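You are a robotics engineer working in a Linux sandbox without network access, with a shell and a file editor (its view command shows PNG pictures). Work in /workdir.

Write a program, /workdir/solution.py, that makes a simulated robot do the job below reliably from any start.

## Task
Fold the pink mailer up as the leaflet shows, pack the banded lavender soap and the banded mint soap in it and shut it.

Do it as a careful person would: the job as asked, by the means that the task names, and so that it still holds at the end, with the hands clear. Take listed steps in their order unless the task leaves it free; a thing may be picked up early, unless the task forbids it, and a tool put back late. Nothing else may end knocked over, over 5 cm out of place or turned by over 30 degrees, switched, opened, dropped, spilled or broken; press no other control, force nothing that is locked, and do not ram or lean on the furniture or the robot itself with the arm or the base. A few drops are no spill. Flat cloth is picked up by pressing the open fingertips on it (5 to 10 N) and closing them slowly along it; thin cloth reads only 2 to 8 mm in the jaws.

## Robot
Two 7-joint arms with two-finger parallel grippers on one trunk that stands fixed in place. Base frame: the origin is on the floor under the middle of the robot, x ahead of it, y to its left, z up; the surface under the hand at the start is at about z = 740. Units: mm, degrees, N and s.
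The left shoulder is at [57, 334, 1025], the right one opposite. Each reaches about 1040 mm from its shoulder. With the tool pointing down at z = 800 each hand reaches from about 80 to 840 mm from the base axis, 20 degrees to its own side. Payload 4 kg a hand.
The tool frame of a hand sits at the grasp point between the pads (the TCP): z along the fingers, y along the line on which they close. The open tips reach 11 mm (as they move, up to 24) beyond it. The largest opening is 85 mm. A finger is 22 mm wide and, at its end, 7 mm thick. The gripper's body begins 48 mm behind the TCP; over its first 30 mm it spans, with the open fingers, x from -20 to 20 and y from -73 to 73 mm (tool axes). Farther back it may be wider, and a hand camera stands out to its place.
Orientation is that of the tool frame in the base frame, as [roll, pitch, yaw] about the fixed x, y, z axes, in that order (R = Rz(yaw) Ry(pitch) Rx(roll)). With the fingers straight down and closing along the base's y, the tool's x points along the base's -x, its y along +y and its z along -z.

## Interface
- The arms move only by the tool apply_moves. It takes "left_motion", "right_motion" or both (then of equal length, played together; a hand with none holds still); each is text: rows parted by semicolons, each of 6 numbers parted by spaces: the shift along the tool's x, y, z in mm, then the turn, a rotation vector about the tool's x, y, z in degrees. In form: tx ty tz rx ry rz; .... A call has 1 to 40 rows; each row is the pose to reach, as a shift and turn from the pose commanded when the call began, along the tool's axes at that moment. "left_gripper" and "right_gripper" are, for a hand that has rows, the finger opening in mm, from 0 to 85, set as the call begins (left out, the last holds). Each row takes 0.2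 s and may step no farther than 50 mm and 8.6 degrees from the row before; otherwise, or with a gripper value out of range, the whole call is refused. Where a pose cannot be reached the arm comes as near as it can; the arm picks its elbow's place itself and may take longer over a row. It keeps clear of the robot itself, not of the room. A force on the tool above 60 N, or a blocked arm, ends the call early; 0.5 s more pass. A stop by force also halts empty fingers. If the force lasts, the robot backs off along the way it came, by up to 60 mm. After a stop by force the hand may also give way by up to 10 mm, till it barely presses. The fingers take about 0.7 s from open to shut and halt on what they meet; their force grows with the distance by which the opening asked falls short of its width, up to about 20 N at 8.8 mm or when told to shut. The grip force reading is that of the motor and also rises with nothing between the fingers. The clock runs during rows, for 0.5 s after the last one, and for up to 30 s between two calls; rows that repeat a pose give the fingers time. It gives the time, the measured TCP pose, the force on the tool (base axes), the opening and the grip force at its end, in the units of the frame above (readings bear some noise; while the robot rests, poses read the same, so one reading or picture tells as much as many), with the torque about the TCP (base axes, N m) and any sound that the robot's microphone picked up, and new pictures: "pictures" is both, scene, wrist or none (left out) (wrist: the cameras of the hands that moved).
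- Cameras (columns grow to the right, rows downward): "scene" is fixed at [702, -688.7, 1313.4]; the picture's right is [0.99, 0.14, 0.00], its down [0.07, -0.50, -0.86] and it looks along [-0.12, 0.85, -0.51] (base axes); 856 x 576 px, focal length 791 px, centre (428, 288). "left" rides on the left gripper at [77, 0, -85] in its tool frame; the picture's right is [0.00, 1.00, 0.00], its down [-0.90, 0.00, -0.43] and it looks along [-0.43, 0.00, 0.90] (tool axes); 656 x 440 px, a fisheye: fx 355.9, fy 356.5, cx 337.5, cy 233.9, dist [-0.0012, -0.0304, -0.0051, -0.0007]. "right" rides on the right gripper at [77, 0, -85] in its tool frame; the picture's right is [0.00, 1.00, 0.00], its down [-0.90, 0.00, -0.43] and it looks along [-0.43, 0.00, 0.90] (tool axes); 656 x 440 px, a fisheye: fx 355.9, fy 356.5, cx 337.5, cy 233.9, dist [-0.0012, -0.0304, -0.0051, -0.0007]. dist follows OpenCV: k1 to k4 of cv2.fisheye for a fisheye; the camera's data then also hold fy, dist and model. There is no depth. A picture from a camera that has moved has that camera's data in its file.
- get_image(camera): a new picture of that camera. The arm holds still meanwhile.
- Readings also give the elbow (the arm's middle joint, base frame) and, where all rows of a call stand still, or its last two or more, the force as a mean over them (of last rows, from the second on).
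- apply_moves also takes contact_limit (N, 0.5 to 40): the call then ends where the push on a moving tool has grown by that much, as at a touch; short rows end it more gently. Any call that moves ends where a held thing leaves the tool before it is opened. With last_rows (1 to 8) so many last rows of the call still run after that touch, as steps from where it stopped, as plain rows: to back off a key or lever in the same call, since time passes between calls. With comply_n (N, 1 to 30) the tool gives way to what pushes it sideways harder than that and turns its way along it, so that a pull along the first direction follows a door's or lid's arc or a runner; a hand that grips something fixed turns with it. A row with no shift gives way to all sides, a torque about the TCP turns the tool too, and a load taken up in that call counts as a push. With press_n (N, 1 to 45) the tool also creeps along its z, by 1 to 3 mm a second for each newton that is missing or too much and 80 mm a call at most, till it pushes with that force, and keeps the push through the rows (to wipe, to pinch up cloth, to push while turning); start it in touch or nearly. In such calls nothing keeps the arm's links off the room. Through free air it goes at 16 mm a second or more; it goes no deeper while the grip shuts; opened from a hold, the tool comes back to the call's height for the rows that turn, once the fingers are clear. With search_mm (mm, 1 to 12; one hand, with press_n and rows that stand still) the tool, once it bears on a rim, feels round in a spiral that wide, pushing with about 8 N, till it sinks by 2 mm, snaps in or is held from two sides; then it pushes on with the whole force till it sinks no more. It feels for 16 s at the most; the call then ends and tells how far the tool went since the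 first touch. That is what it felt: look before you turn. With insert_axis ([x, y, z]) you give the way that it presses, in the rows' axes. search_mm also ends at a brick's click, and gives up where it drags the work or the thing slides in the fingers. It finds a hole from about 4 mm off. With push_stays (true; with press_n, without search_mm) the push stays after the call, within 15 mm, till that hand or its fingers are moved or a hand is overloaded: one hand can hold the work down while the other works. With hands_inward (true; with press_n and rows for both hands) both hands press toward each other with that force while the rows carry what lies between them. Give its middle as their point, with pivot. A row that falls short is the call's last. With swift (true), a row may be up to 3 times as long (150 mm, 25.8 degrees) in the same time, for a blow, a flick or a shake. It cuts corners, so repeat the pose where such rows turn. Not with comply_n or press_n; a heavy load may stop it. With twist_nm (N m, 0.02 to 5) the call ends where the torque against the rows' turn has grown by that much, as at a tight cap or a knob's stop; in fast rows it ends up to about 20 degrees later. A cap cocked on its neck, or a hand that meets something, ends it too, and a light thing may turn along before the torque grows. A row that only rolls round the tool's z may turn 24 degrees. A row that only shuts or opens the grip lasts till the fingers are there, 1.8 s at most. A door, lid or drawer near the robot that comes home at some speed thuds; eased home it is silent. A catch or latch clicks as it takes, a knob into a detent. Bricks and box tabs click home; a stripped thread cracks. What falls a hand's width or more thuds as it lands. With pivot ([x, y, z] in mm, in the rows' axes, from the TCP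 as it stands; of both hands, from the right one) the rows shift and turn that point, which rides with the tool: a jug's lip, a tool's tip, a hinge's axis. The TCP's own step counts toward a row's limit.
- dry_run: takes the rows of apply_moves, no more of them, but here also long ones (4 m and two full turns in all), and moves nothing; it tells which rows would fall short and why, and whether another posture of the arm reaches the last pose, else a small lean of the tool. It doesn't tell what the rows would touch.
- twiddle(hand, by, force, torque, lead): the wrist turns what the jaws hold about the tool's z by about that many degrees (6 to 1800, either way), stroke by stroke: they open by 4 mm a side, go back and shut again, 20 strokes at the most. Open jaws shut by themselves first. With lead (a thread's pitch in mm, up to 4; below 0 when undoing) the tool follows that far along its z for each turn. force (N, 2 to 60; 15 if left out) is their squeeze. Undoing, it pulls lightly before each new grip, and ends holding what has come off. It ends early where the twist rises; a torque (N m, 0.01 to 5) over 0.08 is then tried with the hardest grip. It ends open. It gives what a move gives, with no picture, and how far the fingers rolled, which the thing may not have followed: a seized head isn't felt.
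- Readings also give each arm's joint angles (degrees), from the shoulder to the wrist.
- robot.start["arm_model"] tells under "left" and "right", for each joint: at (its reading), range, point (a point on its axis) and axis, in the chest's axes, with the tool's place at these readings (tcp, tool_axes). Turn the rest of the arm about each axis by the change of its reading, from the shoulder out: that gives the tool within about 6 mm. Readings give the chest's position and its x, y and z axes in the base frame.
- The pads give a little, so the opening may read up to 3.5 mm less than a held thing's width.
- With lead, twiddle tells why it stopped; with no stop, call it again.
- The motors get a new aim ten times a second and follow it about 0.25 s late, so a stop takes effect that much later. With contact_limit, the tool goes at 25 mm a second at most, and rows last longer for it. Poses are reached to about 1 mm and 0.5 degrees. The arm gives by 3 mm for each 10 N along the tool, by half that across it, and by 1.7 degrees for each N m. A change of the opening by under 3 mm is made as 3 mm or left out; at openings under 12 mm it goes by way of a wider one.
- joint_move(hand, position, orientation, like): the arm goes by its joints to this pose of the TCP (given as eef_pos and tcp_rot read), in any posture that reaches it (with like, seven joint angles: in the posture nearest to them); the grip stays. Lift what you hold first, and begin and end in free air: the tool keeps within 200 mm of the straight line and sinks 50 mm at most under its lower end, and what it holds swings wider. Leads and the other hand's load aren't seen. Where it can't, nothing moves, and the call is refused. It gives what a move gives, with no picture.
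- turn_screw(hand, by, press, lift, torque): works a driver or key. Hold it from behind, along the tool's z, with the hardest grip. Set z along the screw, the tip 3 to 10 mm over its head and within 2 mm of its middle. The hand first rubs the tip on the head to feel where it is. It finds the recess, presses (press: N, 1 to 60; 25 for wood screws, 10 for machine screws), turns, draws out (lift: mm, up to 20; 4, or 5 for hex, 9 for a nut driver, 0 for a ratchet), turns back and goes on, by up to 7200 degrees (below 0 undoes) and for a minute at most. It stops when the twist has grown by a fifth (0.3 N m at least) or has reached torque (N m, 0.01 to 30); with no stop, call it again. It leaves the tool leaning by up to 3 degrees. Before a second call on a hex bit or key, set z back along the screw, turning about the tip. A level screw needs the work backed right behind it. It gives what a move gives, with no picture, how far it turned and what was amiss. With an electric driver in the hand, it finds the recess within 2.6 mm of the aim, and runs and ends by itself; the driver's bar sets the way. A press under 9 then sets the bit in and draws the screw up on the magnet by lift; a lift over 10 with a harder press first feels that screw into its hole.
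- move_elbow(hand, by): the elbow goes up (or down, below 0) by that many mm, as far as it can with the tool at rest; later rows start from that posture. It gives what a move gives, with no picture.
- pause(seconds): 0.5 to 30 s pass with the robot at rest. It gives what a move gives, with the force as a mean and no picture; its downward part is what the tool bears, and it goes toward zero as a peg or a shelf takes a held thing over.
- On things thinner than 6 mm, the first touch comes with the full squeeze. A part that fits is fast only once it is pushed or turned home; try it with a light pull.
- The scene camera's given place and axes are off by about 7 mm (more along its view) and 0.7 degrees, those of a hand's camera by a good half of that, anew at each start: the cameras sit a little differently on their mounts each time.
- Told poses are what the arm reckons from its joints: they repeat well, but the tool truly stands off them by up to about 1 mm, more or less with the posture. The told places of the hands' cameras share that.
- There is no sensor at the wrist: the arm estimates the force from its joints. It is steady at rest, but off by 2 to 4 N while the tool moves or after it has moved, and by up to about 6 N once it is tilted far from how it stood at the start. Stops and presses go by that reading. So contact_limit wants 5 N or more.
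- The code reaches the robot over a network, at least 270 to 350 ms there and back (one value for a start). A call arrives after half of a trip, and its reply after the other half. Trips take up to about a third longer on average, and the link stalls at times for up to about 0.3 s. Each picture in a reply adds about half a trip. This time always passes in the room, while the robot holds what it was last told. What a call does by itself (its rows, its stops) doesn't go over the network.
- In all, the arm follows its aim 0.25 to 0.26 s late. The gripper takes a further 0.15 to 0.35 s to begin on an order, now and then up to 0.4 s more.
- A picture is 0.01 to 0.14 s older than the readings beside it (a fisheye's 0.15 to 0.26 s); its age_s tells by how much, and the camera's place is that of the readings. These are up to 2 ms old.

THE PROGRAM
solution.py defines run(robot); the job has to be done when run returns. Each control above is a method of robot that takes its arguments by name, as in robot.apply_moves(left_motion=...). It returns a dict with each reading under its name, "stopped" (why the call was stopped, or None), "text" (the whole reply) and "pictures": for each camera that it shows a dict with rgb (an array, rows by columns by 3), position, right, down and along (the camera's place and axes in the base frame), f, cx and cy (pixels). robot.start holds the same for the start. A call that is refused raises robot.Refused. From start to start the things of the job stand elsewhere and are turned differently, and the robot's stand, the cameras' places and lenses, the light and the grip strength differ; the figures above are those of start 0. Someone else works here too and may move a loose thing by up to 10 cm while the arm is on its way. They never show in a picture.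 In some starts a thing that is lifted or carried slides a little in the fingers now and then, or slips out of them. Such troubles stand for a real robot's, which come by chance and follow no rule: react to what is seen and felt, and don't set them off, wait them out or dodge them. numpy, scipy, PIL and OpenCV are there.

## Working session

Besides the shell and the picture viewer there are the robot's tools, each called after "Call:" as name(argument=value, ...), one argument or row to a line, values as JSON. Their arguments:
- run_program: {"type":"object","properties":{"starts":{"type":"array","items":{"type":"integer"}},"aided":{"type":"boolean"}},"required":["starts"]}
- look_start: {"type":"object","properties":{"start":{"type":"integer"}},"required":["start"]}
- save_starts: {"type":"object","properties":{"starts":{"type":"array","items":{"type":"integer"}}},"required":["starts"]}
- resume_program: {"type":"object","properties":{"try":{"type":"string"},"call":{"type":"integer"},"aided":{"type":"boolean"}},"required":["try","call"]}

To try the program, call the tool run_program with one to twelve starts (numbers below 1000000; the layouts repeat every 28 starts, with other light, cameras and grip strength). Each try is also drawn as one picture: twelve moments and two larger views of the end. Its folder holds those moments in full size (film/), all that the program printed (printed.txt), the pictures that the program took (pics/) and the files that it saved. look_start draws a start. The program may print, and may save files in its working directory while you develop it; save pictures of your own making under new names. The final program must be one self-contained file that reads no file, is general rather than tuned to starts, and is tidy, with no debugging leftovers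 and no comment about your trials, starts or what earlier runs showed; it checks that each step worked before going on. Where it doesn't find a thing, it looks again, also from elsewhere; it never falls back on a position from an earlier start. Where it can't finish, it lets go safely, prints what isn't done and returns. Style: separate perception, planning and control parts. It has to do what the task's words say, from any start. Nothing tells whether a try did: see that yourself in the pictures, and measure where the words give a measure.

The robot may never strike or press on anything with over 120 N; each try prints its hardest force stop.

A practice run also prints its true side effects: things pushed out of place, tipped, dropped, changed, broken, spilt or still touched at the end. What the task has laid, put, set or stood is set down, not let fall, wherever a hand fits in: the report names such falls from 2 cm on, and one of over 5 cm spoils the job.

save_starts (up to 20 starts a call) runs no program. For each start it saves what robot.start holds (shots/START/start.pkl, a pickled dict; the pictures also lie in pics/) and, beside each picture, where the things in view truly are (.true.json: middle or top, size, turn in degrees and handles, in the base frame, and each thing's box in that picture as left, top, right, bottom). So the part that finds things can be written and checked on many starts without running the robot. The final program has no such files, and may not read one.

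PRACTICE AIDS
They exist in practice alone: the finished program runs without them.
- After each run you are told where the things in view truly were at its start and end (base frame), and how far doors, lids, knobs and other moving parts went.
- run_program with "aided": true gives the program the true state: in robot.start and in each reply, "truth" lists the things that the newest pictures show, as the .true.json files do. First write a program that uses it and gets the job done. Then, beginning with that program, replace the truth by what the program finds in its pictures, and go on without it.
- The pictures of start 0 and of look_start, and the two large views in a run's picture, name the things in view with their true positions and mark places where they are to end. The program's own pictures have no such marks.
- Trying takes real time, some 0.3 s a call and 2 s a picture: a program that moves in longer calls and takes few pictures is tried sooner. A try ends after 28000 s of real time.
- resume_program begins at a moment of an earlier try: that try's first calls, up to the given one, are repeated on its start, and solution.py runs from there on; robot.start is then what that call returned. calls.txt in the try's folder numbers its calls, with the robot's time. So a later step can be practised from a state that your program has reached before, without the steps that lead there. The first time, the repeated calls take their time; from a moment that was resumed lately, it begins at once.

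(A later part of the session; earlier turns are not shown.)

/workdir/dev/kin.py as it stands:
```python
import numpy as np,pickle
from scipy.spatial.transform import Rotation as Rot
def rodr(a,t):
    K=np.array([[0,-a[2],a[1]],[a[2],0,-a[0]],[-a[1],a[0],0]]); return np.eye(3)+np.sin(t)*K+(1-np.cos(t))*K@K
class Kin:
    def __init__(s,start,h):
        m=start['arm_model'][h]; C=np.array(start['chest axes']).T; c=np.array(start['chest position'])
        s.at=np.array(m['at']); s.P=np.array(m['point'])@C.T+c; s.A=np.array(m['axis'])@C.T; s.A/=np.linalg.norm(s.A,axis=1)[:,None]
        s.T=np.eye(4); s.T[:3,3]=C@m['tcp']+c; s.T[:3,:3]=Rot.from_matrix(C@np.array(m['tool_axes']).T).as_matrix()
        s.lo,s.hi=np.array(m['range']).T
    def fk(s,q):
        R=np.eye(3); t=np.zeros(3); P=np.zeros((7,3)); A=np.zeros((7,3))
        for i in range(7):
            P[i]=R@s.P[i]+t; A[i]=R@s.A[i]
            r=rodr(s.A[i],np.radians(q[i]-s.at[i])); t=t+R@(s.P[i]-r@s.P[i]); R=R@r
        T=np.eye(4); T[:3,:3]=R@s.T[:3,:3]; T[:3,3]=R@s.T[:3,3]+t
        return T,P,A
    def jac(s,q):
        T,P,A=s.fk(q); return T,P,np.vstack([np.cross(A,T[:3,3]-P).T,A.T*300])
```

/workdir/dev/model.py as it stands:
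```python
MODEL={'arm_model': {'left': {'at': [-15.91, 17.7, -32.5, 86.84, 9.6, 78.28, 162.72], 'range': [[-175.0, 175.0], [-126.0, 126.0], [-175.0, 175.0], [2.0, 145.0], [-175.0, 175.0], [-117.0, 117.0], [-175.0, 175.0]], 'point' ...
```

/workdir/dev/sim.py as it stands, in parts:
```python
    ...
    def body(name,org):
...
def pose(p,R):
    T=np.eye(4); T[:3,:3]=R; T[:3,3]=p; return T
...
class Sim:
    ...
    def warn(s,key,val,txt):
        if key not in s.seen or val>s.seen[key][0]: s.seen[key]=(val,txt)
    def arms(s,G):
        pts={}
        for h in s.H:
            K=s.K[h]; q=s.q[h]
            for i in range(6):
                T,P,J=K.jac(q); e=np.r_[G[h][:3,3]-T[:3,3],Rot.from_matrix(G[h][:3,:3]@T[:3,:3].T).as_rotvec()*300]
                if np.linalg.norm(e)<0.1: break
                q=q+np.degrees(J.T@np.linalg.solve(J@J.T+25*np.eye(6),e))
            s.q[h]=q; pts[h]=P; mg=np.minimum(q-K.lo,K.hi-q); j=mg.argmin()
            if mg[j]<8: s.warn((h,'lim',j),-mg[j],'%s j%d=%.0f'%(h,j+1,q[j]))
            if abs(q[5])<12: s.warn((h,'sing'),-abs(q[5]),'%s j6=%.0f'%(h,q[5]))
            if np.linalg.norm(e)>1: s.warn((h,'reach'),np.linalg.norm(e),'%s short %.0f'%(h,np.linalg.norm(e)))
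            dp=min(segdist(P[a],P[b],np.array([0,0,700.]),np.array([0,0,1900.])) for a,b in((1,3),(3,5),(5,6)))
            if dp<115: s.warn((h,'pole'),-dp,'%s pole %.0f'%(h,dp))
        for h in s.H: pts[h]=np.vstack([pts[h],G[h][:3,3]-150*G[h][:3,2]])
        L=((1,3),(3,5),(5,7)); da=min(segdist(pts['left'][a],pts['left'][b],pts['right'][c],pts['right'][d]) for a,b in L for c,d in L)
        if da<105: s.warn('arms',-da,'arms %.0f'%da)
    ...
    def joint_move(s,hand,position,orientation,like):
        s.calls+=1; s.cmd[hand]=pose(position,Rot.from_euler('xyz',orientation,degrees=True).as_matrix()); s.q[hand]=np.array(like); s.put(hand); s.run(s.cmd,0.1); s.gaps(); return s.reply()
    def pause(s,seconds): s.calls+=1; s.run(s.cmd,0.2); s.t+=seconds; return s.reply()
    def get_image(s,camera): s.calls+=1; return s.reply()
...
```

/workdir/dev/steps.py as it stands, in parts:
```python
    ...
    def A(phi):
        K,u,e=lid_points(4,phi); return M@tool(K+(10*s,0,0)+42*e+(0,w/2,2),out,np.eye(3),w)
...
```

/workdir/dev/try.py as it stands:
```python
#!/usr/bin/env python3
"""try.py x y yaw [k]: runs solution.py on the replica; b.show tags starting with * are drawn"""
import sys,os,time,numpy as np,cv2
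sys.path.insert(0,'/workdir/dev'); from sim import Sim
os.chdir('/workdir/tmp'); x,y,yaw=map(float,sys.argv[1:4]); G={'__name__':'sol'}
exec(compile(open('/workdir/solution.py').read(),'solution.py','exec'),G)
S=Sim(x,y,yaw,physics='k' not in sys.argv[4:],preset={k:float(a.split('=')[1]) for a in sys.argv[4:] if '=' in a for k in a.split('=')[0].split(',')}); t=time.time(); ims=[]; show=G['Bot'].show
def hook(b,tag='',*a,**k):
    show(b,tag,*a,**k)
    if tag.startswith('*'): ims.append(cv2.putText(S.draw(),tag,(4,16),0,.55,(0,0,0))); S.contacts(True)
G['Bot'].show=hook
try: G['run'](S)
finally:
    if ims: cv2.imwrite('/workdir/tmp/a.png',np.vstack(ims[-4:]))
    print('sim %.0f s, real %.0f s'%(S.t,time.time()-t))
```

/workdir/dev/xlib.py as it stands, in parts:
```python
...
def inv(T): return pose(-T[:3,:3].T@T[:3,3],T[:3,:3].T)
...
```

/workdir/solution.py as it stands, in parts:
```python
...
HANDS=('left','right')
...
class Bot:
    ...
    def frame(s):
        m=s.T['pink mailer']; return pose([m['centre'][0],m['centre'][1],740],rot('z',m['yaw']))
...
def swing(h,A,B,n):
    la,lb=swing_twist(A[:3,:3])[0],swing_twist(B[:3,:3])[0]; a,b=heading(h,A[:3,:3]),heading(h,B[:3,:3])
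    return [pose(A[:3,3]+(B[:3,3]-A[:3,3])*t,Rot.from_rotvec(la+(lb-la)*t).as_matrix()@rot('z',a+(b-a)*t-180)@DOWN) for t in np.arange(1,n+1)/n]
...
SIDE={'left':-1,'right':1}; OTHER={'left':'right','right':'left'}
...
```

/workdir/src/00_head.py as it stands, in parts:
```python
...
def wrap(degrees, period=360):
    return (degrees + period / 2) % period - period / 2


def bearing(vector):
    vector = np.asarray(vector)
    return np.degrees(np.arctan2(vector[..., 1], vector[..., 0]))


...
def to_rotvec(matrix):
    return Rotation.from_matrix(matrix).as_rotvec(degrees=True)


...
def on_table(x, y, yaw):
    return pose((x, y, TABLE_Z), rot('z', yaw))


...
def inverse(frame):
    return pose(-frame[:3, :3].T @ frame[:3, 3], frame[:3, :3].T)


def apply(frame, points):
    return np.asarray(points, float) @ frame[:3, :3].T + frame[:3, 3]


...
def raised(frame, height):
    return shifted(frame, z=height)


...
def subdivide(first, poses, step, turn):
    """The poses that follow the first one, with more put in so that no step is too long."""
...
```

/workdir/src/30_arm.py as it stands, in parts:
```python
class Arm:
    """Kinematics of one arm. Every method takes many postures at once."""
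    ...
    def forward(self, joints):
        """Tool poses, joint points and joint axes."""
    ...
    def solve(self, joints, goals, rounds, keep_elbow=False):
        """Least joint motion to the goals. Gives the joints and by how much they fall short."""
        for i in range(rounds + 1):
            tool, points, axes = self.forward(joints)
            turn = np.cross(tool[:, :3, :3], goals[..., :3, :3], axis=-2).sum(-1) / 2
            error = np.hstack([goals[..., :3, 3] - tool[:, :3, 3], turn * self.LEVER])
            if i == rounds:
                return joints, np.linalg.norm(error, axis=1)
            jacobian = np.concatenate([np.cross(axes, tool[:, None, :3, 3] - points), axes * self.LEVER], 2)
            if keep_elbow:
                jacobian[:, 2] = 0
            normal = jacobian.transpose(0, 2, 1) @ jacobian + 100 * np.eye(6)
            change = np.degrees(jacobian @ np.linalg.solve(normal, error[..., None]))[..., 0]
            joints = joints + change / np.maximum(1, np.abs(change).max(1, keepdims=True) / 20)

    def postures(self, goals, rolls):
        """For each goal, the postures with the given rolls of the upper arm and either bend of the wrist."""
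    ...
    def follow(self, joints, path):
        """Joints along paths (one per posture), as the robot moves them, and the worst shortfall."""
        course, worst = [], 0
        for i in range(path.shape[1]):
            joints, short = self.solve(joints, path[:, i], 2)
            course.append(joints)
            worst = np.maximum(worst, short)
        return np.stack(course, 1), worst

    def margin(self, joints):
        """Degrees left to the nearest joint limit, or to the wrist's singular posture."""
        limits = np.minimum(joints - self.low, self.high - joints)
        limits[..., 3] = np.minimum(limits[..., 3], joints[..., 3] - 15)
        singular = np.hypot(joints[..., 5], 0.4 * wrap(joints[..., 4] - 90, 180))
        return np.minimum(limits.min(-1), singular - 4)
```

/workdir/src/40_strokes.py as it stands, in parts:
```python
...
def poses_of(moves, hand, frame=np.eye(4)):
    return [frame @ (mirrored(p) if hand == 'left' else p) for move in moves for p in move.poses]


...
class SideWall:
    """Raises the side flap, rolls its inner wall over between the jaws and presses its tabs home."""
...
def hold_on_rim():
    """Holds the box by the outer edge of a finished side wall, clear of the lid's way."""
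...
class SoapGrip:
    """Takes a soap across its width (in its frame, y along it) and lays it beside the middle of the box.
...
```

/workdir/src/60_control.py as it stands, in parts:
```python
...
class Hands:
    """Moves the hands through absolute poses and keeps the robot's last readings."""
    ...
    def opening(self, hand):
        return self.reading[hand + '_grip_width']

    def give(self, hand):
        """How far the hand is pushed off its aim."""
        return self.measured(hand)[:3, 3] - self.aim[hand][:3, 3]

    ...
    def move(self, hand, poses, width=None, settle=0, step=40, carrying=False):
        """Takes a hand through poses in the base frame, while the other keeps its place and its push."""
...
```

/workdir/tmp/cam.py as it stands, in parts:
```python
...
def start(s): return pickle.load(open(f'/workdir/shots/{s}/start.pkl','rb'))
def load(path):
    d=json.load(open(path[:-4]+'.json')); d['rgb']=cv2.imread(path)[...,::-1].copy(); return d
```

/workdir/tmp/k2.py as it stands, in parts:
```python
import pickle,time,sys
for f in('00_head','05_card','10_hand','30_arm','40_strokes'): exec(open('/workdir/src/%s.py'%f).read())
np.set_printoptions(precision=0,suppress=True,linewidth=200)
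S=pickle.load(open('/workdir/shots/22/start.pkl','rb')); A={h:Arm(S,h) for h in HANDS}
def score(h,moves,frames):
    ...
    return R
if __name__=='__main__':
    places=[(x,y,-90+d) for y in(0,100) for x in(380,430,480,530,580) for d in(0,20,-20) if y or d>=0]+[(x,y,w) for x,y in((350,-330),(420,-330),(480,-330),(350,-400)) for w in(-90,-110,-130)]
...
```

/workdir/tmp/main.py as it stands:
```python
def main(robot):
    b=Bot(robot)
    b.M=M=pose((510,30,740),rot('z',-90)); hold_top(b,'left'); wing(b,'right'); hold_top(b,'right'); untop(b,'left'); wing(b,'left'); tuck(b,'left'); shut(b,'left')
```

```bash
cd /workdir; python3 - <<'E'
s=open('src/30_arm.py').read()
s='''
# ======================================================================================== planning

# Balls that cover the hand with its camera and plug: x, y, z in the tool's frame, and radius.
HAND_BALLS = np.array([(0, 22, -5, 28), (0, -22, -5, 28), (0, 35, -60, 32), (0, -35, -60, 32), (0, 0, -110, 42),
                       (0, 0, -160, 46), (82, 0, -100, 26), (56, 25, -154, 32), (56, -25, -154, 32),
                       (-44, 0, -106, 22), (0, 0, -210, 46)], float)
# Balls along the arm: between which two joints, how far along, and radius.
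ARM_BALLS = ((5, 6, 0.5, 46), (5, 6, 0, 52), (3, 5, 0.8, 48), (3, 5, 0.6, 48), (3, 5, 0.4, 48), (3, 5, 0.2, 50),
             (3, 5, 0, 60), (1, 3, 0.8, 52), (1, 3, 0.6, 52), (1, 3, 0.4, 52))
RADII = np.r_[HAND_BALLS[:, 3], [ball[3] for ball in ARM_BALLS]]

'''+s.lstrip('\n').join(['\n',''])
s=s.rstrip('\n')+'''

    def balls(self, joints):
        """Middles of the balls that cover hand and arm."""
        tool, points, _ = self.forward(joints.reshape(-1, 7))
        hand = HAND_BALLS[:, :3] @ tool[:, :3, :3].transpose(0, 2, 1) + tool[:, None, :3, 3]
        arm = np.stack([points[:, a] * (1 - t) + points[:, b] * t for a, b, t, _ in ARM_BALLS], 1)
        return np.concatenate([hand, arm], 1).reshape(*joints.shape[:-1], -1, 3)

'''
open('src/30_arm.py','w').write(s)
E
cat > src/50_route.py <<'E'

def key_poses(poses, step=60, turn=20):
    """A path thinned out or filled in to about even steps, for judging it."""
    kept = [poses[0]]
    for candidate in poses[1:-1]:
        change = inverse(kept[-1]) @ candidate
        if np.linalg.norm(change[:3, 3]) > step / 2 or np.linalg.norm(to_rotvec(change[:3, :3])) > turn / 2:
            kept.append(candidate)
    return np.array(kept[:1] + subdivide(kept[0], kept[1:] + poses[-1:], step, turn))


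def box_clearance(balls, radii, frame, low, high):
    local = apply(inverse(frame), balls)
    return (np.linalg.norm(np.maximum(0, np.maximum(low - local, local - high)), axis=-1) - radii).min(-1)


def trunk_clearance(balls):
    """Distance from the robot's mast and from the plate that its arms stand on."""
    mast = (np.linalg.norm(balls[..., :2], axis=-1) - RADII - 45).min(-1)
    count = len(HAND_BALLS) + 4
    return np.minimum(mast, box_clearance(balls[..., :count, :], RADII[:count], np.eye(4), (-130, -430, 0), (130, 430, 900)))


def arm_clearance(balls, others, hands_too=True):
    gaps = np.linalg.norm(balls[..., None, :] - others, axis=-1) - RADII[:, None] - RADII
    if not hands_too:
        gaps[..., :len(HAND_BALLS), :len(HAND_BALLS)] = np.inf
    return gaps.min((-1, -2))


@dataclass
class Route:
    """Up from where the hand is, over by the joints, and down to where its work begins."""
    rise: np.ndarray
    swings: list  # of (pose, joints)
    score: float


class Planner:
    """Judges paths by the room that they leave to the joints and around the arm.

    A score is in degrees of joint travel; a clearance counts half a degree for each mm.
    """

    ROLLS = np.arange(-75.0, 76, 15)
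    AMPLE = 22.0

    def __init__(self, start, room):
        self.arms = {hand: Arm(start, hand) for hand in HANDS}
        self.room = room

    def work_scores(self, hand, paths, rolls=ROLLS[1::2], others=None, hands_too=True):
        """For each path, the postures to begin it in and their scores."""
        arm = self.arms[hand]
        joints, _ = arm.postures(paths[:, 0], rolls)
        course, short = arm.follow(joints, np.repeat(paths, 2 * len(rolls), axis=0))
        balls = arm.balls(course)
        clearance = np.minimum(trunk_clearance(balls), self.room.clearance(balls, RADII) + 20)
        if others is not None:
            clearance = np.minimum(clearance, arm_clearance(balls, others, hands_too) + 10)
        scores = np.minimum(arm.margin(course), clearance / 2).min(1) - 3 * np.maximum(0, short - 2)
        return joints.reshape(len(paths), -1, 7), scores.reshape(len(paths), -1)

    def swing_clearance(self, hand, first, last, others, keep_out):
        """Least clearance on the straight ways in joint space from one posture to each of some others."""
        arm = self.arms[hand]
        line = first + (last - first)[:, None] * np.linspace(0, 1, 15)[:, None]
        balls = arm.balls(line)
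        clearance = np.minimum.reduce([trunk_clearance(balls), self.room.clearance(balls, RADII),
                                       arm_clearance(balls, others), box_clearance(balls, RADII, *keep_out),
                                       (balls[..., 2] - RADII).min(-1) - TABLE_Z - 30])
        # The robot takes another way where the tool would stray or sink too far.
        tips = balls[..., :2, :].mean(-2)
        chord = tips[:, :1] + (tips[:, -1:] - tips[:, :1]) * np.linspace(0, 1, 15)[:, None]
        stray = np.linalg.norm(tips[:, :, None] - chord[:, None], axis=-1).min(-1).max(-1)
        sink = tips[:, [0, -1], 2].min(1) - tips[..., 2].min(1)
        ends = np.minimum(clearance[:, 0], clearance[:, -1])
        return np.minimum.reduce([clearance.min(1) + np.clip(20 - ends, 0, 15), 220 - stray, 75 - sink])

    @staticmethod
    def lifted_clear(hand_pose, keep_out, extra):
        for height in range(0, 300, 15):
            balls = apply(raised(hand_pose, height), HAND_BALLS[:, :3])
            if (box_clearance(balls, HAND_BALLS[:, 3], *keep_out) > 20
                    and (balls[:, 2] - HAND_BALLS[:, 3]).min() > TABLE_Z + 60):
                break
        return raised(hand_pose, height + extra)

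    def route(self, hand, joints, now, poses, other_joints, other_holds, keep_out):
        """The best way for a hand to the first of the poses, in a posture that suits them all."""
        arm, best = self.arms[hand], None
        others = self.arms[OTHER[hand]].balls(other_joints)
        rest = resting_pose(hand)
        stops = arm.postures(rest[None], self.ROLLS[3:8:2])[0][::2]
        for rise_more, drop_more in ((0, 0), (60, 60), (120, 0), (0, 120), (140, 140)):
            rise, drop = self.lifted_clear(now, keep_out, rise_more), self.lifted_clear(poses[0], keep_out, drop_more)
            risen, short = arm.follow(joints[None], key_poses([now, rise])[None])
            risen = risen[0, -1]
            goals, scores = (a[0] for a in self.work_scores(hand, key_poses([drop] + poses)[None], self.ROLLS,
                                                            others, not other_holds))
            scores = np.minimum(scores, self.AMPLE) - 3 * max(0, short[0] - 2) - (rise_more + drop_more) / 100
            first_legs = self.swing_clearance(hand, risen, stops, others, keep_out)
            for stop, first_leg in [(None, np.inf)] + list(zip(stops, first_legs)):
                origin = risen if stop is None else stop
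                clearance = np.minimum(first_leg, self.swing_clearance(hand, origin, goals, others, keep_out))
                total = scores - np.maximum(0, 30 - clearance) - np.abs(goals - origin).max(1) / 60 - 5 * (stop is not None)
                i = total.argmax()
                if best is None or total[i] > best.score:
                    best = Route(rise, ([] if stop is None else [(rest, stop)]) + [(drop, goals[i])], total[i])
            if best.score > self.AMPLE - 6:
                break
        return best


def resting_pose(hand):
    return tool((400, -400 * SIDE[hand], TABLE_Z + 290), 90 + 90 * -SIDE[hand] - 90 * -SIDE[hand] - 90)

E
python3 - <<'E'
s=open('/workdir/src/50_route.py').read()
s=s.replace("tool((400, -400 * SIDE[hand], TABLE_Z + 290), 90 + 90 * -SIDE[hand] - 90 * -SIDE[hand] - 90)","tool((400, -400 * SIDE[hand], TABLE_Z + 290), 0)")
open('/workdir/src/50_route.py','w').write(s)
E
cat > dev/base.py <<'E'

import pickle
np.set_printoptions(precision=1, suppress=True, linewidth=200)
class NoRoom:
    def clearance(s,balls,radii): return np.full(balls.shape[:-2],500.)
class Dev:
    """truth-based driver for experiments"""
    def __init__(s,robot,frame,tall=240):
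        s.h=Hands(robot); s.p=Planner(robot.start if 'arm_model' in robot.start else MODEL,NoRoom()); s.frame=frame; s.tall=tall; s.holding=set(); s.T={}; s.told={}; s.n=0; s.log=[]
        call=s.h.call
        def spy(c,**k):
            r=call(c,**k); s.n+=1; s.note(s.h.reading); s.log.append((c,k,{a:b for a,b in s.h.reading.items() if a!='pictures'}))
            if r: print('  STOP',r[:70])
            if s.h.reading.get('heard'): print('  heard',s.h.reading['heard'])
            return r
        s.h.call=spy; s.note(robot.start)
    def note(s,o):
        for t in o.get('truth') or []: s.T[t['name']]=t
    def look(s,c='scene'): s.note(s.h.robot.get_image(camera=c)); s.n+=1
    def show(s,tag,hand,look=True):
        if look: s.look()
        m=s.T['pink mailer']; out=''
        for n,t in sorted(s.T.items()):
            if 'now' in t and n.startswith('pink') and abs(s.told.get(n,0)-t['now'])>=1:
                s.told[n]=t['now']; out+=' %s=%.0f'%(''.join(w[0] for w in n.split()[2:]).upper(),t['now'])
        print('%s [%d] t=%.0f %s e(%.1f,%.1f,%.1f) w%.0f | %d,%d y%d t%d%s'%(tag,s.n,s.h.reading['time_s'],hand[0].upper(),*(s.frame[:3,:3].T@s.h.give(hand)),s.h.opening(hand),*m['centre'][:2],m['yaw'],m['tilt'],out))
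        pickle.dump(s.log,open('log.pkl','wb'))
    def enter(s,hand,moves,frame=None,poses=None):
        poses=poses or poses_of(moves,hand,s.frame if frame is None else frame); o=OTHER[hand]
        r=s.p.route(hand,s.h.joints(hand),s.h.aim[hand],poses,s.h.joints(o),o in s.holding,(s.frame,(-135,-70,0),(135,110,s.tall)))
        print('  route',hand,'%.0f'%r.score,len(r.swings),r.swings[-1][1].round())
        if r.rise[2,3]>s.h.aim[hand][2,3]+1: s.h.move(hand,[r.rise],step=45)
        for p,q in r.swings:
            s.h.swing(hand,p,q)
            if np.abs(s.h.joints(hand)-q).max()>6: print('  got',s.h.joints(hand))
    def play(s,hand,moves,tags='',frame=None):
        tags=tags.split()
        for i,m in enumerate(moves):
            s.h.play(hand,[m],s.frame if frame is None else frame)
            if i<len(tags) and tags[i]!='-': s.show(tags[i],hand)
    def do(s,hand,moves,tags=''): s.enter(hand,moves); s.play(hand,moves,tags)
    def hold(s,hand,k): s.do(hand,k.down); s.holding.add(hand); s.show('held',hand,False)
    def free(s,hand,k): s.play(hand,k.up); s.holding.discard(hand)
    def side(s,hand):
        w=SideWall(); s.do(hand,w.lift+w.roll+w.close+w.seat+w.leave,'- - - under - - *down - *shut open - - *seat rel')
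    def soap(s,hand,name):
        t=s.T[name]; c=np.array(t['centre']); az=bearing(c[:2]-s.p.arms[hand].shoulder[:2]); u=az+wrap(t['yaw']-az,180); F=on_table(c[0],c[1],u-90); g=SoapGrip(22,90)
        s.enter(hand,g.hover+g.take,F); s.play(hand,g.hover,'',F); s.look(hand); s.play(hand,g.take,'- grip lift',F)
        s.do(hand,g.lower+g.let_go,'- *set - out'); t=s.T[name]; print('  soap at',apply(inverse(s.frame),t['centre']),t['yaw'],t['tilt'])
    def lid(s,hand):
        l=Lid(); s.do(hand,l.grip+l.crease+l.tuck+l.press,'- - grip *tuck - - rel - *straddle *in free *shut rel')
def run(robot):
    try: main(robot)
    except Trouble as e: print('TROUBLE',e)
E
cat > m <<'E'
#!/bin/bash
# m 'stmt; stmt'  -> solution.py with that main
cd /workdir; printf 'def main(robot):\n    %s\n' "$1" > tmp/main.py; cat src/0*.py src/10*.py src/30*.py src/40*.py src/50*.py src/60*.py dev/model.py dev/base.py tmp/main.py > solution.py
E
sed -i "s/show=G\['Bot'\].show/show=G['Dev'].show/; s/G\['Bot'\].show=hook/G['Dev'].show=hook/; s/if tag.startswith('\*'): ims/if tag.startswith('*'): ims/; s/; S.contacts(True)/; S.contacts('c' in sys.argv[4:])/" dev/try.py
sed -i "s/^S=Sim(x,y,yaw,/S=Sim(x,y,yaw,soaps=[('banded lavender soap',(627,276,749.5),-74),('banded mint soap',(683,-276,749.5),19)],/" dev/try.py
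./m "d=Dev(robot,on_table(510,30,-90)); k=hold_on_rim(); d.soap('right','banded mint soap'); d.soap('left','banded lavender soap'); d.hold('left',k); d.do('right',fold_wing(),'- *wing rel'); d.hold('right',k); d.free('left',k); d.do('left',fold_wing(),'- *wing rel'); d.lid('left'); d.free('right',k)"
python3 dev/try.py 510 30 -90 FW,BW,RFE,LFE,RBE,LBE=155 ROW,LOW,RWT,LWT,RIW,LIW=90
```

```text
  route right 20 1 [-34.  62. -75.  88.  73.  59. -33.]
grip [6] t=4 R e(-0.0,0.1,-0.0) w50 | 510,30 y-90 t0 BW=90 FW=90 LBE=90 LFE=90 LIW=90 LOW=90 LWT=90 RBE=90 RFE=90 RIW=90 ROW=90 RWT=90
lift [8] t=5 R e(0.0,-0.1,-0.3) w50 | 510,30 y-90 t0
  route right 18 1 [  8.  34. -75.  63.  50.  83. -72.]
*set [13] t=11 R e(0.0,-0.0,-0.0) w-0 | 510,30 y-90 t0
out [16] t=14 R e(0.0,-0.0,-0.0) w60 | 510,30 y-90 t0
  soap at [306.  172.8   9.5] 19.01221586592048 0.0
  route left 21 1 [  2.  42.  15.  84. -38.  59. 104.]
grip [22] t=18 L e(0.1,0.0,-0.0) w50 | 510,30 y-90 t0
lift [24] t=19 L e(-0.1,-0.0,-0.3) w50 | 510,30 y-90 t0
  route left -36 2 [ 59.  14.  30.  77.  -8.  65. -33.]
    ! [28] gap left:pad-1|right:camera -0; left:pad-1|right:camera 367.5N; arms 69; left:link-1|right:module 236.0N; c:front wall|right:pad1 101.7N; left:knuckles|right:module 216.2N; left:pad1|right:camera 28.3N
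    ! [29] left j6=-0; arms 69; c:front wall|right:pad1 91.5N; left:knuckles|right:module 288.9N; left:pad1|right:camera 30.2N; gap left:knuckles|right:module -0; c:front wall|right:pad-1 49.5N; c:front wall|right:camera 1.2N
*set [30] t=24 L e(21.0,55.6,106.9) w-0 | 546,36 y-87 t0 BW=80 FW=79 LWT=89 RWT=89
    ! [31] left:knuckles|right:module 288.1N; left j6=-2; arms 79; gap left:knuckles|right:module -0
    ! [32] left j6=0; arms 79; left:knuckles|right:module 287.7N; gap left:knuckles|right:module -0; left:pad1|right:camera 46.5N
out [33] t=27 L e(16.0,24.7,74.2) w61 | 546,36 y-87 t0
  soap at [-246.2  117.     9.5] -73.99824145528176 0.0
  route left 18 1 [ 30.  14.  30.  72. -22.  95. -93.]
    ! [34] arms 84; left:knuckles|right:module 185.1N; left:pad1|right:camera 32.4N; gap left:knuckles|right:module -0; left:link1|right:module 17.1N; left:pad1|right:module 38.0N
held [38] t=33 L e(-0.3,-0.2,8.5) w24 | 546,36 y-87 t0
  route right 18 1 [ -20.   43.  -45.   61.  -10.   75. -102.]
    ! [42] c:right lid wing|right:link-1 27.2N; right j6=-1
*wing [44] t=47 R e(-0.0,0.0,-0.0) w-0 | 546,37 y-87 t0
    ! [45] right j6=0
rel [46] t=50 R e(-0.0,0.0,-0.0) w-0 | 546,37 y-87 t0
  route right 20 1 [ -14.   21.  -45.   82.    2.   75. -118.]
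held [51] t=56 R e(0.3,-0.0,5.9) w24 | 546,37 y-87 t0
  route left 14 1 [-26.  43. -45.  61. -11.  80. -97.]
    ! [57] c:left lid wing|left:pad1 92.3N; c:left lid wing|left:link1 5.3N; left j6=-1
*wing [59] t=72 L e(0.0,0.0,-0.0) w-0 | 546,25 y-92 t0 RFE=91
    ! [60] left j6=-1
rel [61] t=75 L e(0.0,0.0,-0.0) w-0 | 546,25 y-92 t0
  route left -36 1 [  42.   45.   45.   35.  -32.  107. -107.]
grip [67] t=81 L e(0.0,0.0,-0.0) w-0 | 546,25 y-92 t0 RFE=90
    ! [68] left j6=-0; left pole 23
    ! [69] left pole 23
*tuck [70] t=89 L e(-0.0,0.0,-0.0) w-0 | 546,25 y-92 t0
    ! [71] left pole 39; left j6=-0
    ! [72] left j6=4; left pole 82
    ! [73] left j6=6; left pole 66
rel [74] t=93 L e(-0.0,0.0,0.0) w30 | 546,25 y-91 t0
    ! [75] left pole 83
*straddle [77] t=97 L e(-0.0,0.0,0.0) w48 | 546,25 y-91 t0 BW=87
    ! [78] left pole 100; left j6=1
*in [79] t=100 L e(-0.0,0.0,-0.0) w48 | 546,25 y-91 t0
    ! [80] left j6=2; left pole 102
free [81] t=102 L e(-0.0,0.0,0.0) w48 | 546,25 y-91 t0
*shut [84] t=119 L e(-0.0,0.0,0.0) w48 | 546,25 y-91 t0
rel [86] t=121 L e(-0.0,0.0,0.0) w48 | 546,25 y-91 t0
sim 123 s, real 17 s
```

```bash
cd /workdir; python3 - <<'E'
s=open('dev/sim.py').read()
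s=s.replace("s.calls+=1; s.cmd[hand]=pose(position,Rot.from_euler('xyz',orientation,degrees=True).as_matrix());","s.calls+=1; old=s.cmd[hand]; s.cmd[hand]=pose(position,Rot.from_euler('xyz',orientation,degrees=True).as_matrix()); s.carry(old,s.cmd[hand]);")
s=s.replace("    def pause(s,seconds)","""    def carry(s,A,B):
        for n,_,_ in s.soaps:
            b=s.d.body('s'+n)
            if np.linalg.norm(b.xpos*1000-A[:3,3])<35:
                T=B@np.linalg.inv(A)@pose(b.xpos*1000,b.xmat.reshape(3,3)); a=s.m.jnt_qposadr[s.m.body('s'+n).jntadr[0]]
                s.d.qpos[a:a+3]=T[:3,3]/1000; s.d.qpos[a+3:a+7]=Rot.from_matrix(T[:3,:3]).as_quat(scalar_first=True)
    def pause(s,seconds)""")
s=s.replace("            if abs(q[5])<12: s.warn((h,'sing'),-abs(q[5]),'%s j6=%.0f'%(h,q[5]))\n","            sg=np.hypot(q[5],.4*(q[4]%180-90))\n            if sg<12: s.warn((h,'sing'),-sg,'%s sing=%.0f'%(h,sg))\n")
open('dev/sim.py','w').write(s)
s=open('dev/base.py').read()
s=s.replace("        print('  route'","        if r.score<8 and o not in s.holding and poses[0] is not s.rest[hand] and s.h.aim[o] is not s.rest[o] and not s.parking:\n            s.parking=True; s.enter(o,None,poses=[s.rest[o]]); s.enter(hand,None,poses=poses); s.parking=False; return\n        print('  route'")
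s=s.replace("s.n=0; s.log=[]","s.n=0; s.log=[]; s.parking=False; s.rest={h:resting_pose(h) for h in HANDS}")
open('dev/base.py','w').write(s)
E
cat > tmp/k3.py <<'E'
import pickle,time,sys
for f in('00_head','05_card','10_hand','30_arm','40_strokes','50_route'): exec(open('/workdir/src/%s.py'%f).read())
np.set_printoptions(precision=0,suppress=True,linewidth=200)
S=pickle.load(open('/workdir/shots/22/start.pkl','rb')); A={h:Arm(S,h) for h in HANDS}
def detail(h,moves,M,lift=30,other=None):
    P=poses_of(moves,h,M); P=key_poses([raised(P[0],lift)]+P); a=A[h]; q,_=a.postures(P[:1],np.arange(-75,76,15.)); C,w=a.follow(q,np.repeat(P[None],len(q),0)); B=a.balls(C)
    for i in range(len(q)):
        if a.margin(C[i]).min()>-3: print(q[i],'margin %.0f short %.0f trunk %.0f'%(a.margin(C[i]).min(),w[i],trunk_clearance(B[i]).min()), '' if other is None else 'arm %.0f'%arm_clearance(B[i],A[OTHER[h]].balls(other),False).min(), C[i,a.margin(C[i]).argmin()])
if __name__=='__main__':
    M=on_table(510,30,-90); l=Lid(); k=hold_on_rim()
    qo=A['right'].postures((M@k.touch)[None],np.array([-45.]))[0][0]; print(qo)
    detail('left',l.grip+l.crease,M,other=qo); print(); detail('left',l.tuck+l.press,M,other=qo)
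E
python3 tmp/k3.py
```

```text
[ 51.  43.  45. 102. -56.  56. -68.]
[  10.   55.  -75.   43. -124. -106.   37.] margin 11 short 3 trunk 109 arm 56 [  10.   55.  -75.   43. -124. -106.   37.]
[  11.   51.  -60.   43. -137. -101.   41.] margin 16 short 9 trunk 109 arm 56 [  11.   51.  -60.   43. -137. -101.   41.]
[  15.   47.  -45.   44. -148.  -98.   46.] margin 18 short 20 trunk 109 arm 56 [ 49.  45. -11. 127. -60. -75. -78.]
[  19.   44.  -30.   44. -159.  -95.   51.] margin 16 short 29 trunk 99 arm 55 [  19.   44.  -30.   44. -159.  -95.   51.]
[  24.   43.  -15.   44. -170.  -94.   56.] margin 4 short 74 trunk -69 arm 39 [ 93.  39.  68. 117. -94.   8. -43.]
[  35.   42.   15.   45.  -10.   94. -114.] margin 1 short 8 trunk -82 arm 56 [ 104.   76.   77.  128.    4.  -21. -174.]
[  40.   43.   30.   45.  -20.   96. -109.] margin 17 short 3 trunk -79 arm 56 [ 102.   70.   70.  128.  -18.  -22. -149.]
[  45.   45.   45.   46.  -30.   98. -104.] margin 17 short 1 trunk -58 arm 56 [  97.   61.   59.  128.  -39.  -29. -123.]
[ 45.  45.  45.  46. 150. -98.  76.] margin 17 short 1 trunk -58 arm 56 [ 97.  61.  59. 128. 141.  29.  57.]
[  49.   48.   60.   46.  -41.  101. -100.] margin 16 short 28 trunk -81 arm 50 [  49.   48.   60.   46.  -41.  101. -100.]
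[  49.   48.   60.   46.  139. -101.   80.] margin 16 short 28 trunk -82 arm 49 [  49.   48.   60.   46.  139. -101.   80.]
[ 52.  52.  75.  46. -53. 106. -95.] margin 1 short 60 trunk -91 arm 27 [ 92.  39.  65. 117. -79.   3. -56.]
[  52.   52.   75.   46.  127. -106.   85.] margin 1 short 60 trunk -91 arm 26 [ 92.  39.  65. 117. 101.  -3. 123.]

[   6.   53.  -75.   54. -128. -101.   31.] margin 16 short 2 trunk 218 arm 59 [   6.   53.  -75.   54. -128. -101.   31.]
[   8.   48.  -60.   54. -140.  -95.   37.] margin 22 short 5 trunk 218 arm 59 [   8.   48.  -60.   54. -140.  -95.   37.]
[  12.   43.  -45.   54. -151.  -92.   42.] margin 23 short 7 trunk 209 arm 59 [  11.   40.  -41.   85. -152.  -66.   33.]
[  18.   40.  -30.   55. -161.  -89.   48.] margin 14 short 7 trunk 150 arm 59 [  18.   40.  -30.   55. -161.  -89.   48.]
[  24.   38.  -15.   55. -171.  -88.   54.] margin 4 short 8 trunk 100 arm 59 [  24.   38.  -15.   55. -171.  -88.   54.]
[  31.   37.    0.   55.    0.   87. -121.] margin 10 short 6 trunk 69 arm 59 [  73.   33.   33.  118.   29.   12. -165.]
[  37.   37.   15.   56.   -9.   88. -115.] margin 27 short 3 trunk 50 arm 59 [  76.   35.   39.  118.    9.   10. -146.]
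[  44.   39.   30.   56.  -18.   89. -109.] margin 27 short 1 trunk 34 arm 59 [  79.   37.   44.  118.  -11.   11. -126.]
[ 44.  39.  30.  56. 162. -89.  70.] margin 6 short 1 trunk 33 arm 59 [ 80.  37.  44. 118. 169. -11.  53.]
[  50.   41.   45.   57.  -28.   92. -104.] margin 22 short 1 trunk 14 arm 59 [  83.   39.   50.  118.  -31.   12. -107.]
[ 50.  41.  45.  56. 152. -92.  76.] margin 22 short 1 trunk 14 arm 59 [ 60.  38.  43.  87. 153. -66.  78.]
[ 55.  45.  60.  57. -38.  95. -98.] margin 19 short 1 trunk -19 arm 49 [ 88.  43.  59. 118. -54.  17. -86.]
[ 55.  45.  60.  57. 142. -95.  82.] margin 19 short 1 trunk -19 arm 49 [ 88.  43.  60. 118. 126. -18.  94.]
[ 58.  50.  75.  57. -49. 101. -93.] margin 16 short 1 trunk -62 arm 29 [ 58.  50.  75.  57. -49. 101. -93.]
[  58.   50.   75.   57.  131. -101.   87.] margin 16 short 1 trunk -62 arm 29 [  58.   50.   75.   57.  131. -101.   87.]
```

```bash
cd /workdir; cat > tmp/k4.py <<'E'
exec(open('/workdir/tmp/k3.py').read().split("if __name__")[0])
M=on_table(510,30,-90); l=Lid(); h='left'
P=poses_of(l.grip+l.crease,h,M); P=key_poses([raised(P[0],30)]+P); a=A[h]; q,_=a.postures(P[:1],np.array([-45.])); q=q[1:]
for p in P:
    q,e=a.solve(q,p[None],2); print(q[0],e,p[:3,3])
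E
python3 tmp/k4.py
```

```text
[  15.   47.  -45.   44. -148.  -98.   46.] [0.] [ 578.   40. 1050.]
[  13.   48.  -45.   50. -148.  -92.   44.] [0.] [ 578.   40. 1015.]
[  12.   49.  -45.   55. -148.  -86.   43.] [0.] [578.  40. 980.]
[  11.   50.  -45.   59. -147.  -82.   42.] [0.] [578.  40. 949.]
[  11.   39.  -42.   82. -140.  -62.   29.] [2.] [557.  40. 948.]
[  18.   31.  -34.   98. -125.  -46.    9.] [2.] [551.  40. 944.]
[ 32.  28. -20. 112. -96. -39. -26.] [9.] [545.  40. 938.]
[ 42.  33. -15. 122. -68. -52. -60.] [20.] [542.  40. 931.]
[ 49.  45. -11. 127. -60. -75. -78.] [2.] [541.  40. 922.]
[ 43.  34. -14. 122. -70. -53. -59.] [2.] [542.  40. 931.]
[ 36.  28. -15. 112. -99. -36. -24.] [9.] [545.  40. 938.]
[ 42.  24. -14. 118. -94. -42. -34.] [0.] [509.  40. 961.]
[  44.   19.  -16.  118. -101.  -45.  -29.] [0.] [479.  40. 988.]
```

```bash
cd /workdir; python3 - <<'E'
s=open('src/30_arm.py').read()
s=s.replace("np.abs(change).max(1, keepdims=True) / 20)","np.abs(change).max(1, keepdims=True) / 30)")
s=s.replace("self.solve(joints, path[:, i], 2)","self.solve(joints, path[:, i], 3)")
s=s.replace("""            if i == rounds:
                return joints, np.linalg.norm(error, axis=1)
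""","""            short = np.linalg.norm(error, axis=1)
            if i == rounds or short.max() < 0.5:
                return joints, short
""")
open('src/30_arm.py','w').write(s)
E
./m "d=Dev(robot,on_table(510,30,-90)); k=hold_on_rim(); d.soap('right','banded mint soap'); d.soap('left','banded lavender soap'); d.hold('left',k); d.do('right',fold_wing(),'- *wing rel'); d.hold('right',k); d.free('left',k); d.do('left',fold_wing(),'- *wing rel'); d.lid('left'); d.free('right',k)"
python3 dev/try.py 510 30 -90 FW,BW,RFE,LFE,RBE,LBE=155 ROW,LOW,RWT,LWT,RIW,LIW=90
```

```text
  route right 20 1 [-34.  62. -75.  88.  73.  59. -33.]
grip [6] t=4 R e(-0.0,0.1,-0.0) w50 | 510,30 y-90 t0 BW=90 FW=90 LBE=90 LFE=90 LIW=90 LOW=90 LWT=90 RBE=90 RFE=90 RIW=90 ROW=90 RWT=90
lift [8] t=5 R e(0.0,-0.1,-0.3) w50 | 510,30 y-90 t0
  route right 18 1 [  8.  34. -75.  63.  50.  83. -72.]
*set [13] t=11 R e(0.0,-0.0,-0.2) w50 | 509,30 y-89 t0
out [16] t=14 R e(0.0,-0.0,-0.0) w60 | 509,30 y-89 t0
  soap at [-30.1  -0.3  12.5] 0.2946994536881415 0.0002547538099323287
  route left 21 1 [  2.  42.  15.  84. -38.  59. 104.]
grip [22] t=18 L e(0.1,0.0,-0.0) w50 | 509,30 y-89 t0
lift [24] t=19 L e(-0.1,-0.0,-0.3) w50 | 509,30 y-89 t0
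  route right 20 1 [-70.  16. -75.  88.  15.  88.  -5.]
  route left 16 2 [ 49.  16.  15.  95.  -4.  43. -36.]
*set [32] t=25 L e(0.1,0.0,-0.0) w50 | 509,30 y-89 t0
out [35] t=28 L e(-0.0,-0.0,-0.0) w60 | 509,30 y-89 t0
  soap at [30.4 -0.  12.5] 0.024340617584028137 0.00019083512177688478
  route left 20 1 [ 51.  20.  60.  87. -32.  86. -79.]
held [40] t=34 L e(0.0,-0.0,7.4) w24 | 509,30 y-89 t0
  route right 18 1 [ -20.   43.  -45.   61.  -10.   75. -102.]
    ! [44] c:right lid wing|right:link1 5.4N
*wing [46] t=47 R e(1.2,-0.8,-0.3) w-0 | 510,29 y-89 t0 BW=81 LBE=91 L=-6 RLW=151
rel [48] t=50 R e(-0.0,0.0,-0.0) w-0 | 511,29 y-89 t0 L=-0 RLW=88
  route right 20 1 [ -14.   21.  -45.   82.    2.   75. -118.]
held [53] t=56 R e(-0.1,0.0,7.5) w24 | 511,29 y-89 t0 BW=88
  route left 13 1 [  1.  37.  15.  62. -48.  92. -76.]
    ! [59] c:left lid wing|left:link-1 3.3N
*wing [61] t=72 L e(-1.1,-0.8,-0.2) w-0 | 512,29 y-90 t0 BW=81 LBE=90 LLW=150 L=-6
rel [63] t=75 L e(0.0,0.0,-0.0) w-0 | 512,29 y-90 t0 LLW=87 L=-0
  route left -30 1 [  46.   45.   45.   49.  -30.   95. -104.]
grip [69] t=80 L e(-0.1,0.2,-1.1) w-0 | 511,30 y-89 t0 BW=89 L=2
    ! [70] left pole 22
    ! [71] left pole 22
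*tuck [72] t=89 L e(-0.9,-0.3,0.6) w3 | 512,31 y-89 t0 BW=84 L=4 TF=82
    ! [73] left pole 39
    ! [74] left pole 82
    ! [75] left pole 66
rel [76] t=93 L e(-0.0,0.0,0.0) w30 | 512,31 y-89 t0 BW=90 L=0 TF=41
    ! [77] left pole 84
    ! [78] c:lid|left:pad1 40.2N
*straddle [79] t=97 L e(0.0,-4.6,14.1) w47 | 512,31 y-89 t0 BW=80 L=25 TF=37
    ! [80] c:lid|left:pad1 44.3N; c:tuck flap|left:link-1 6.4N; left pole 100
*in [81] t=99 L e(-1.9,-1.7,2.2) w50 | 519,32 y-93 t0 LLW=89 L=78 TF=22
    ! [82] c:tuck flap|left:link-1 7.1N; left pole 102; gap left:plug|right:plug 0
free [83] t=101 L e(-1.3,-1.8,2.7) w49 | 520,32 y-93 t0 L=82 TF=-32
    ! [84] c:tuck flap|left:link-1 5.5N
    ! [85] c:tuck flap|left:link-1 3.7N
*shut [86] t=118 L e(-1.2,-2.5,2.5) w49 | 520,32 y-93 t0 L=99 TF=-49
    ! [87] c:tuck flap|left:link-1 10.4N
rel [88] t=120 L e(-0.1,-0.1,0.0) w48 | 512,36 y-89 t0 BW=82 L=47 TF=35
sim 122 s, real 30 s
```

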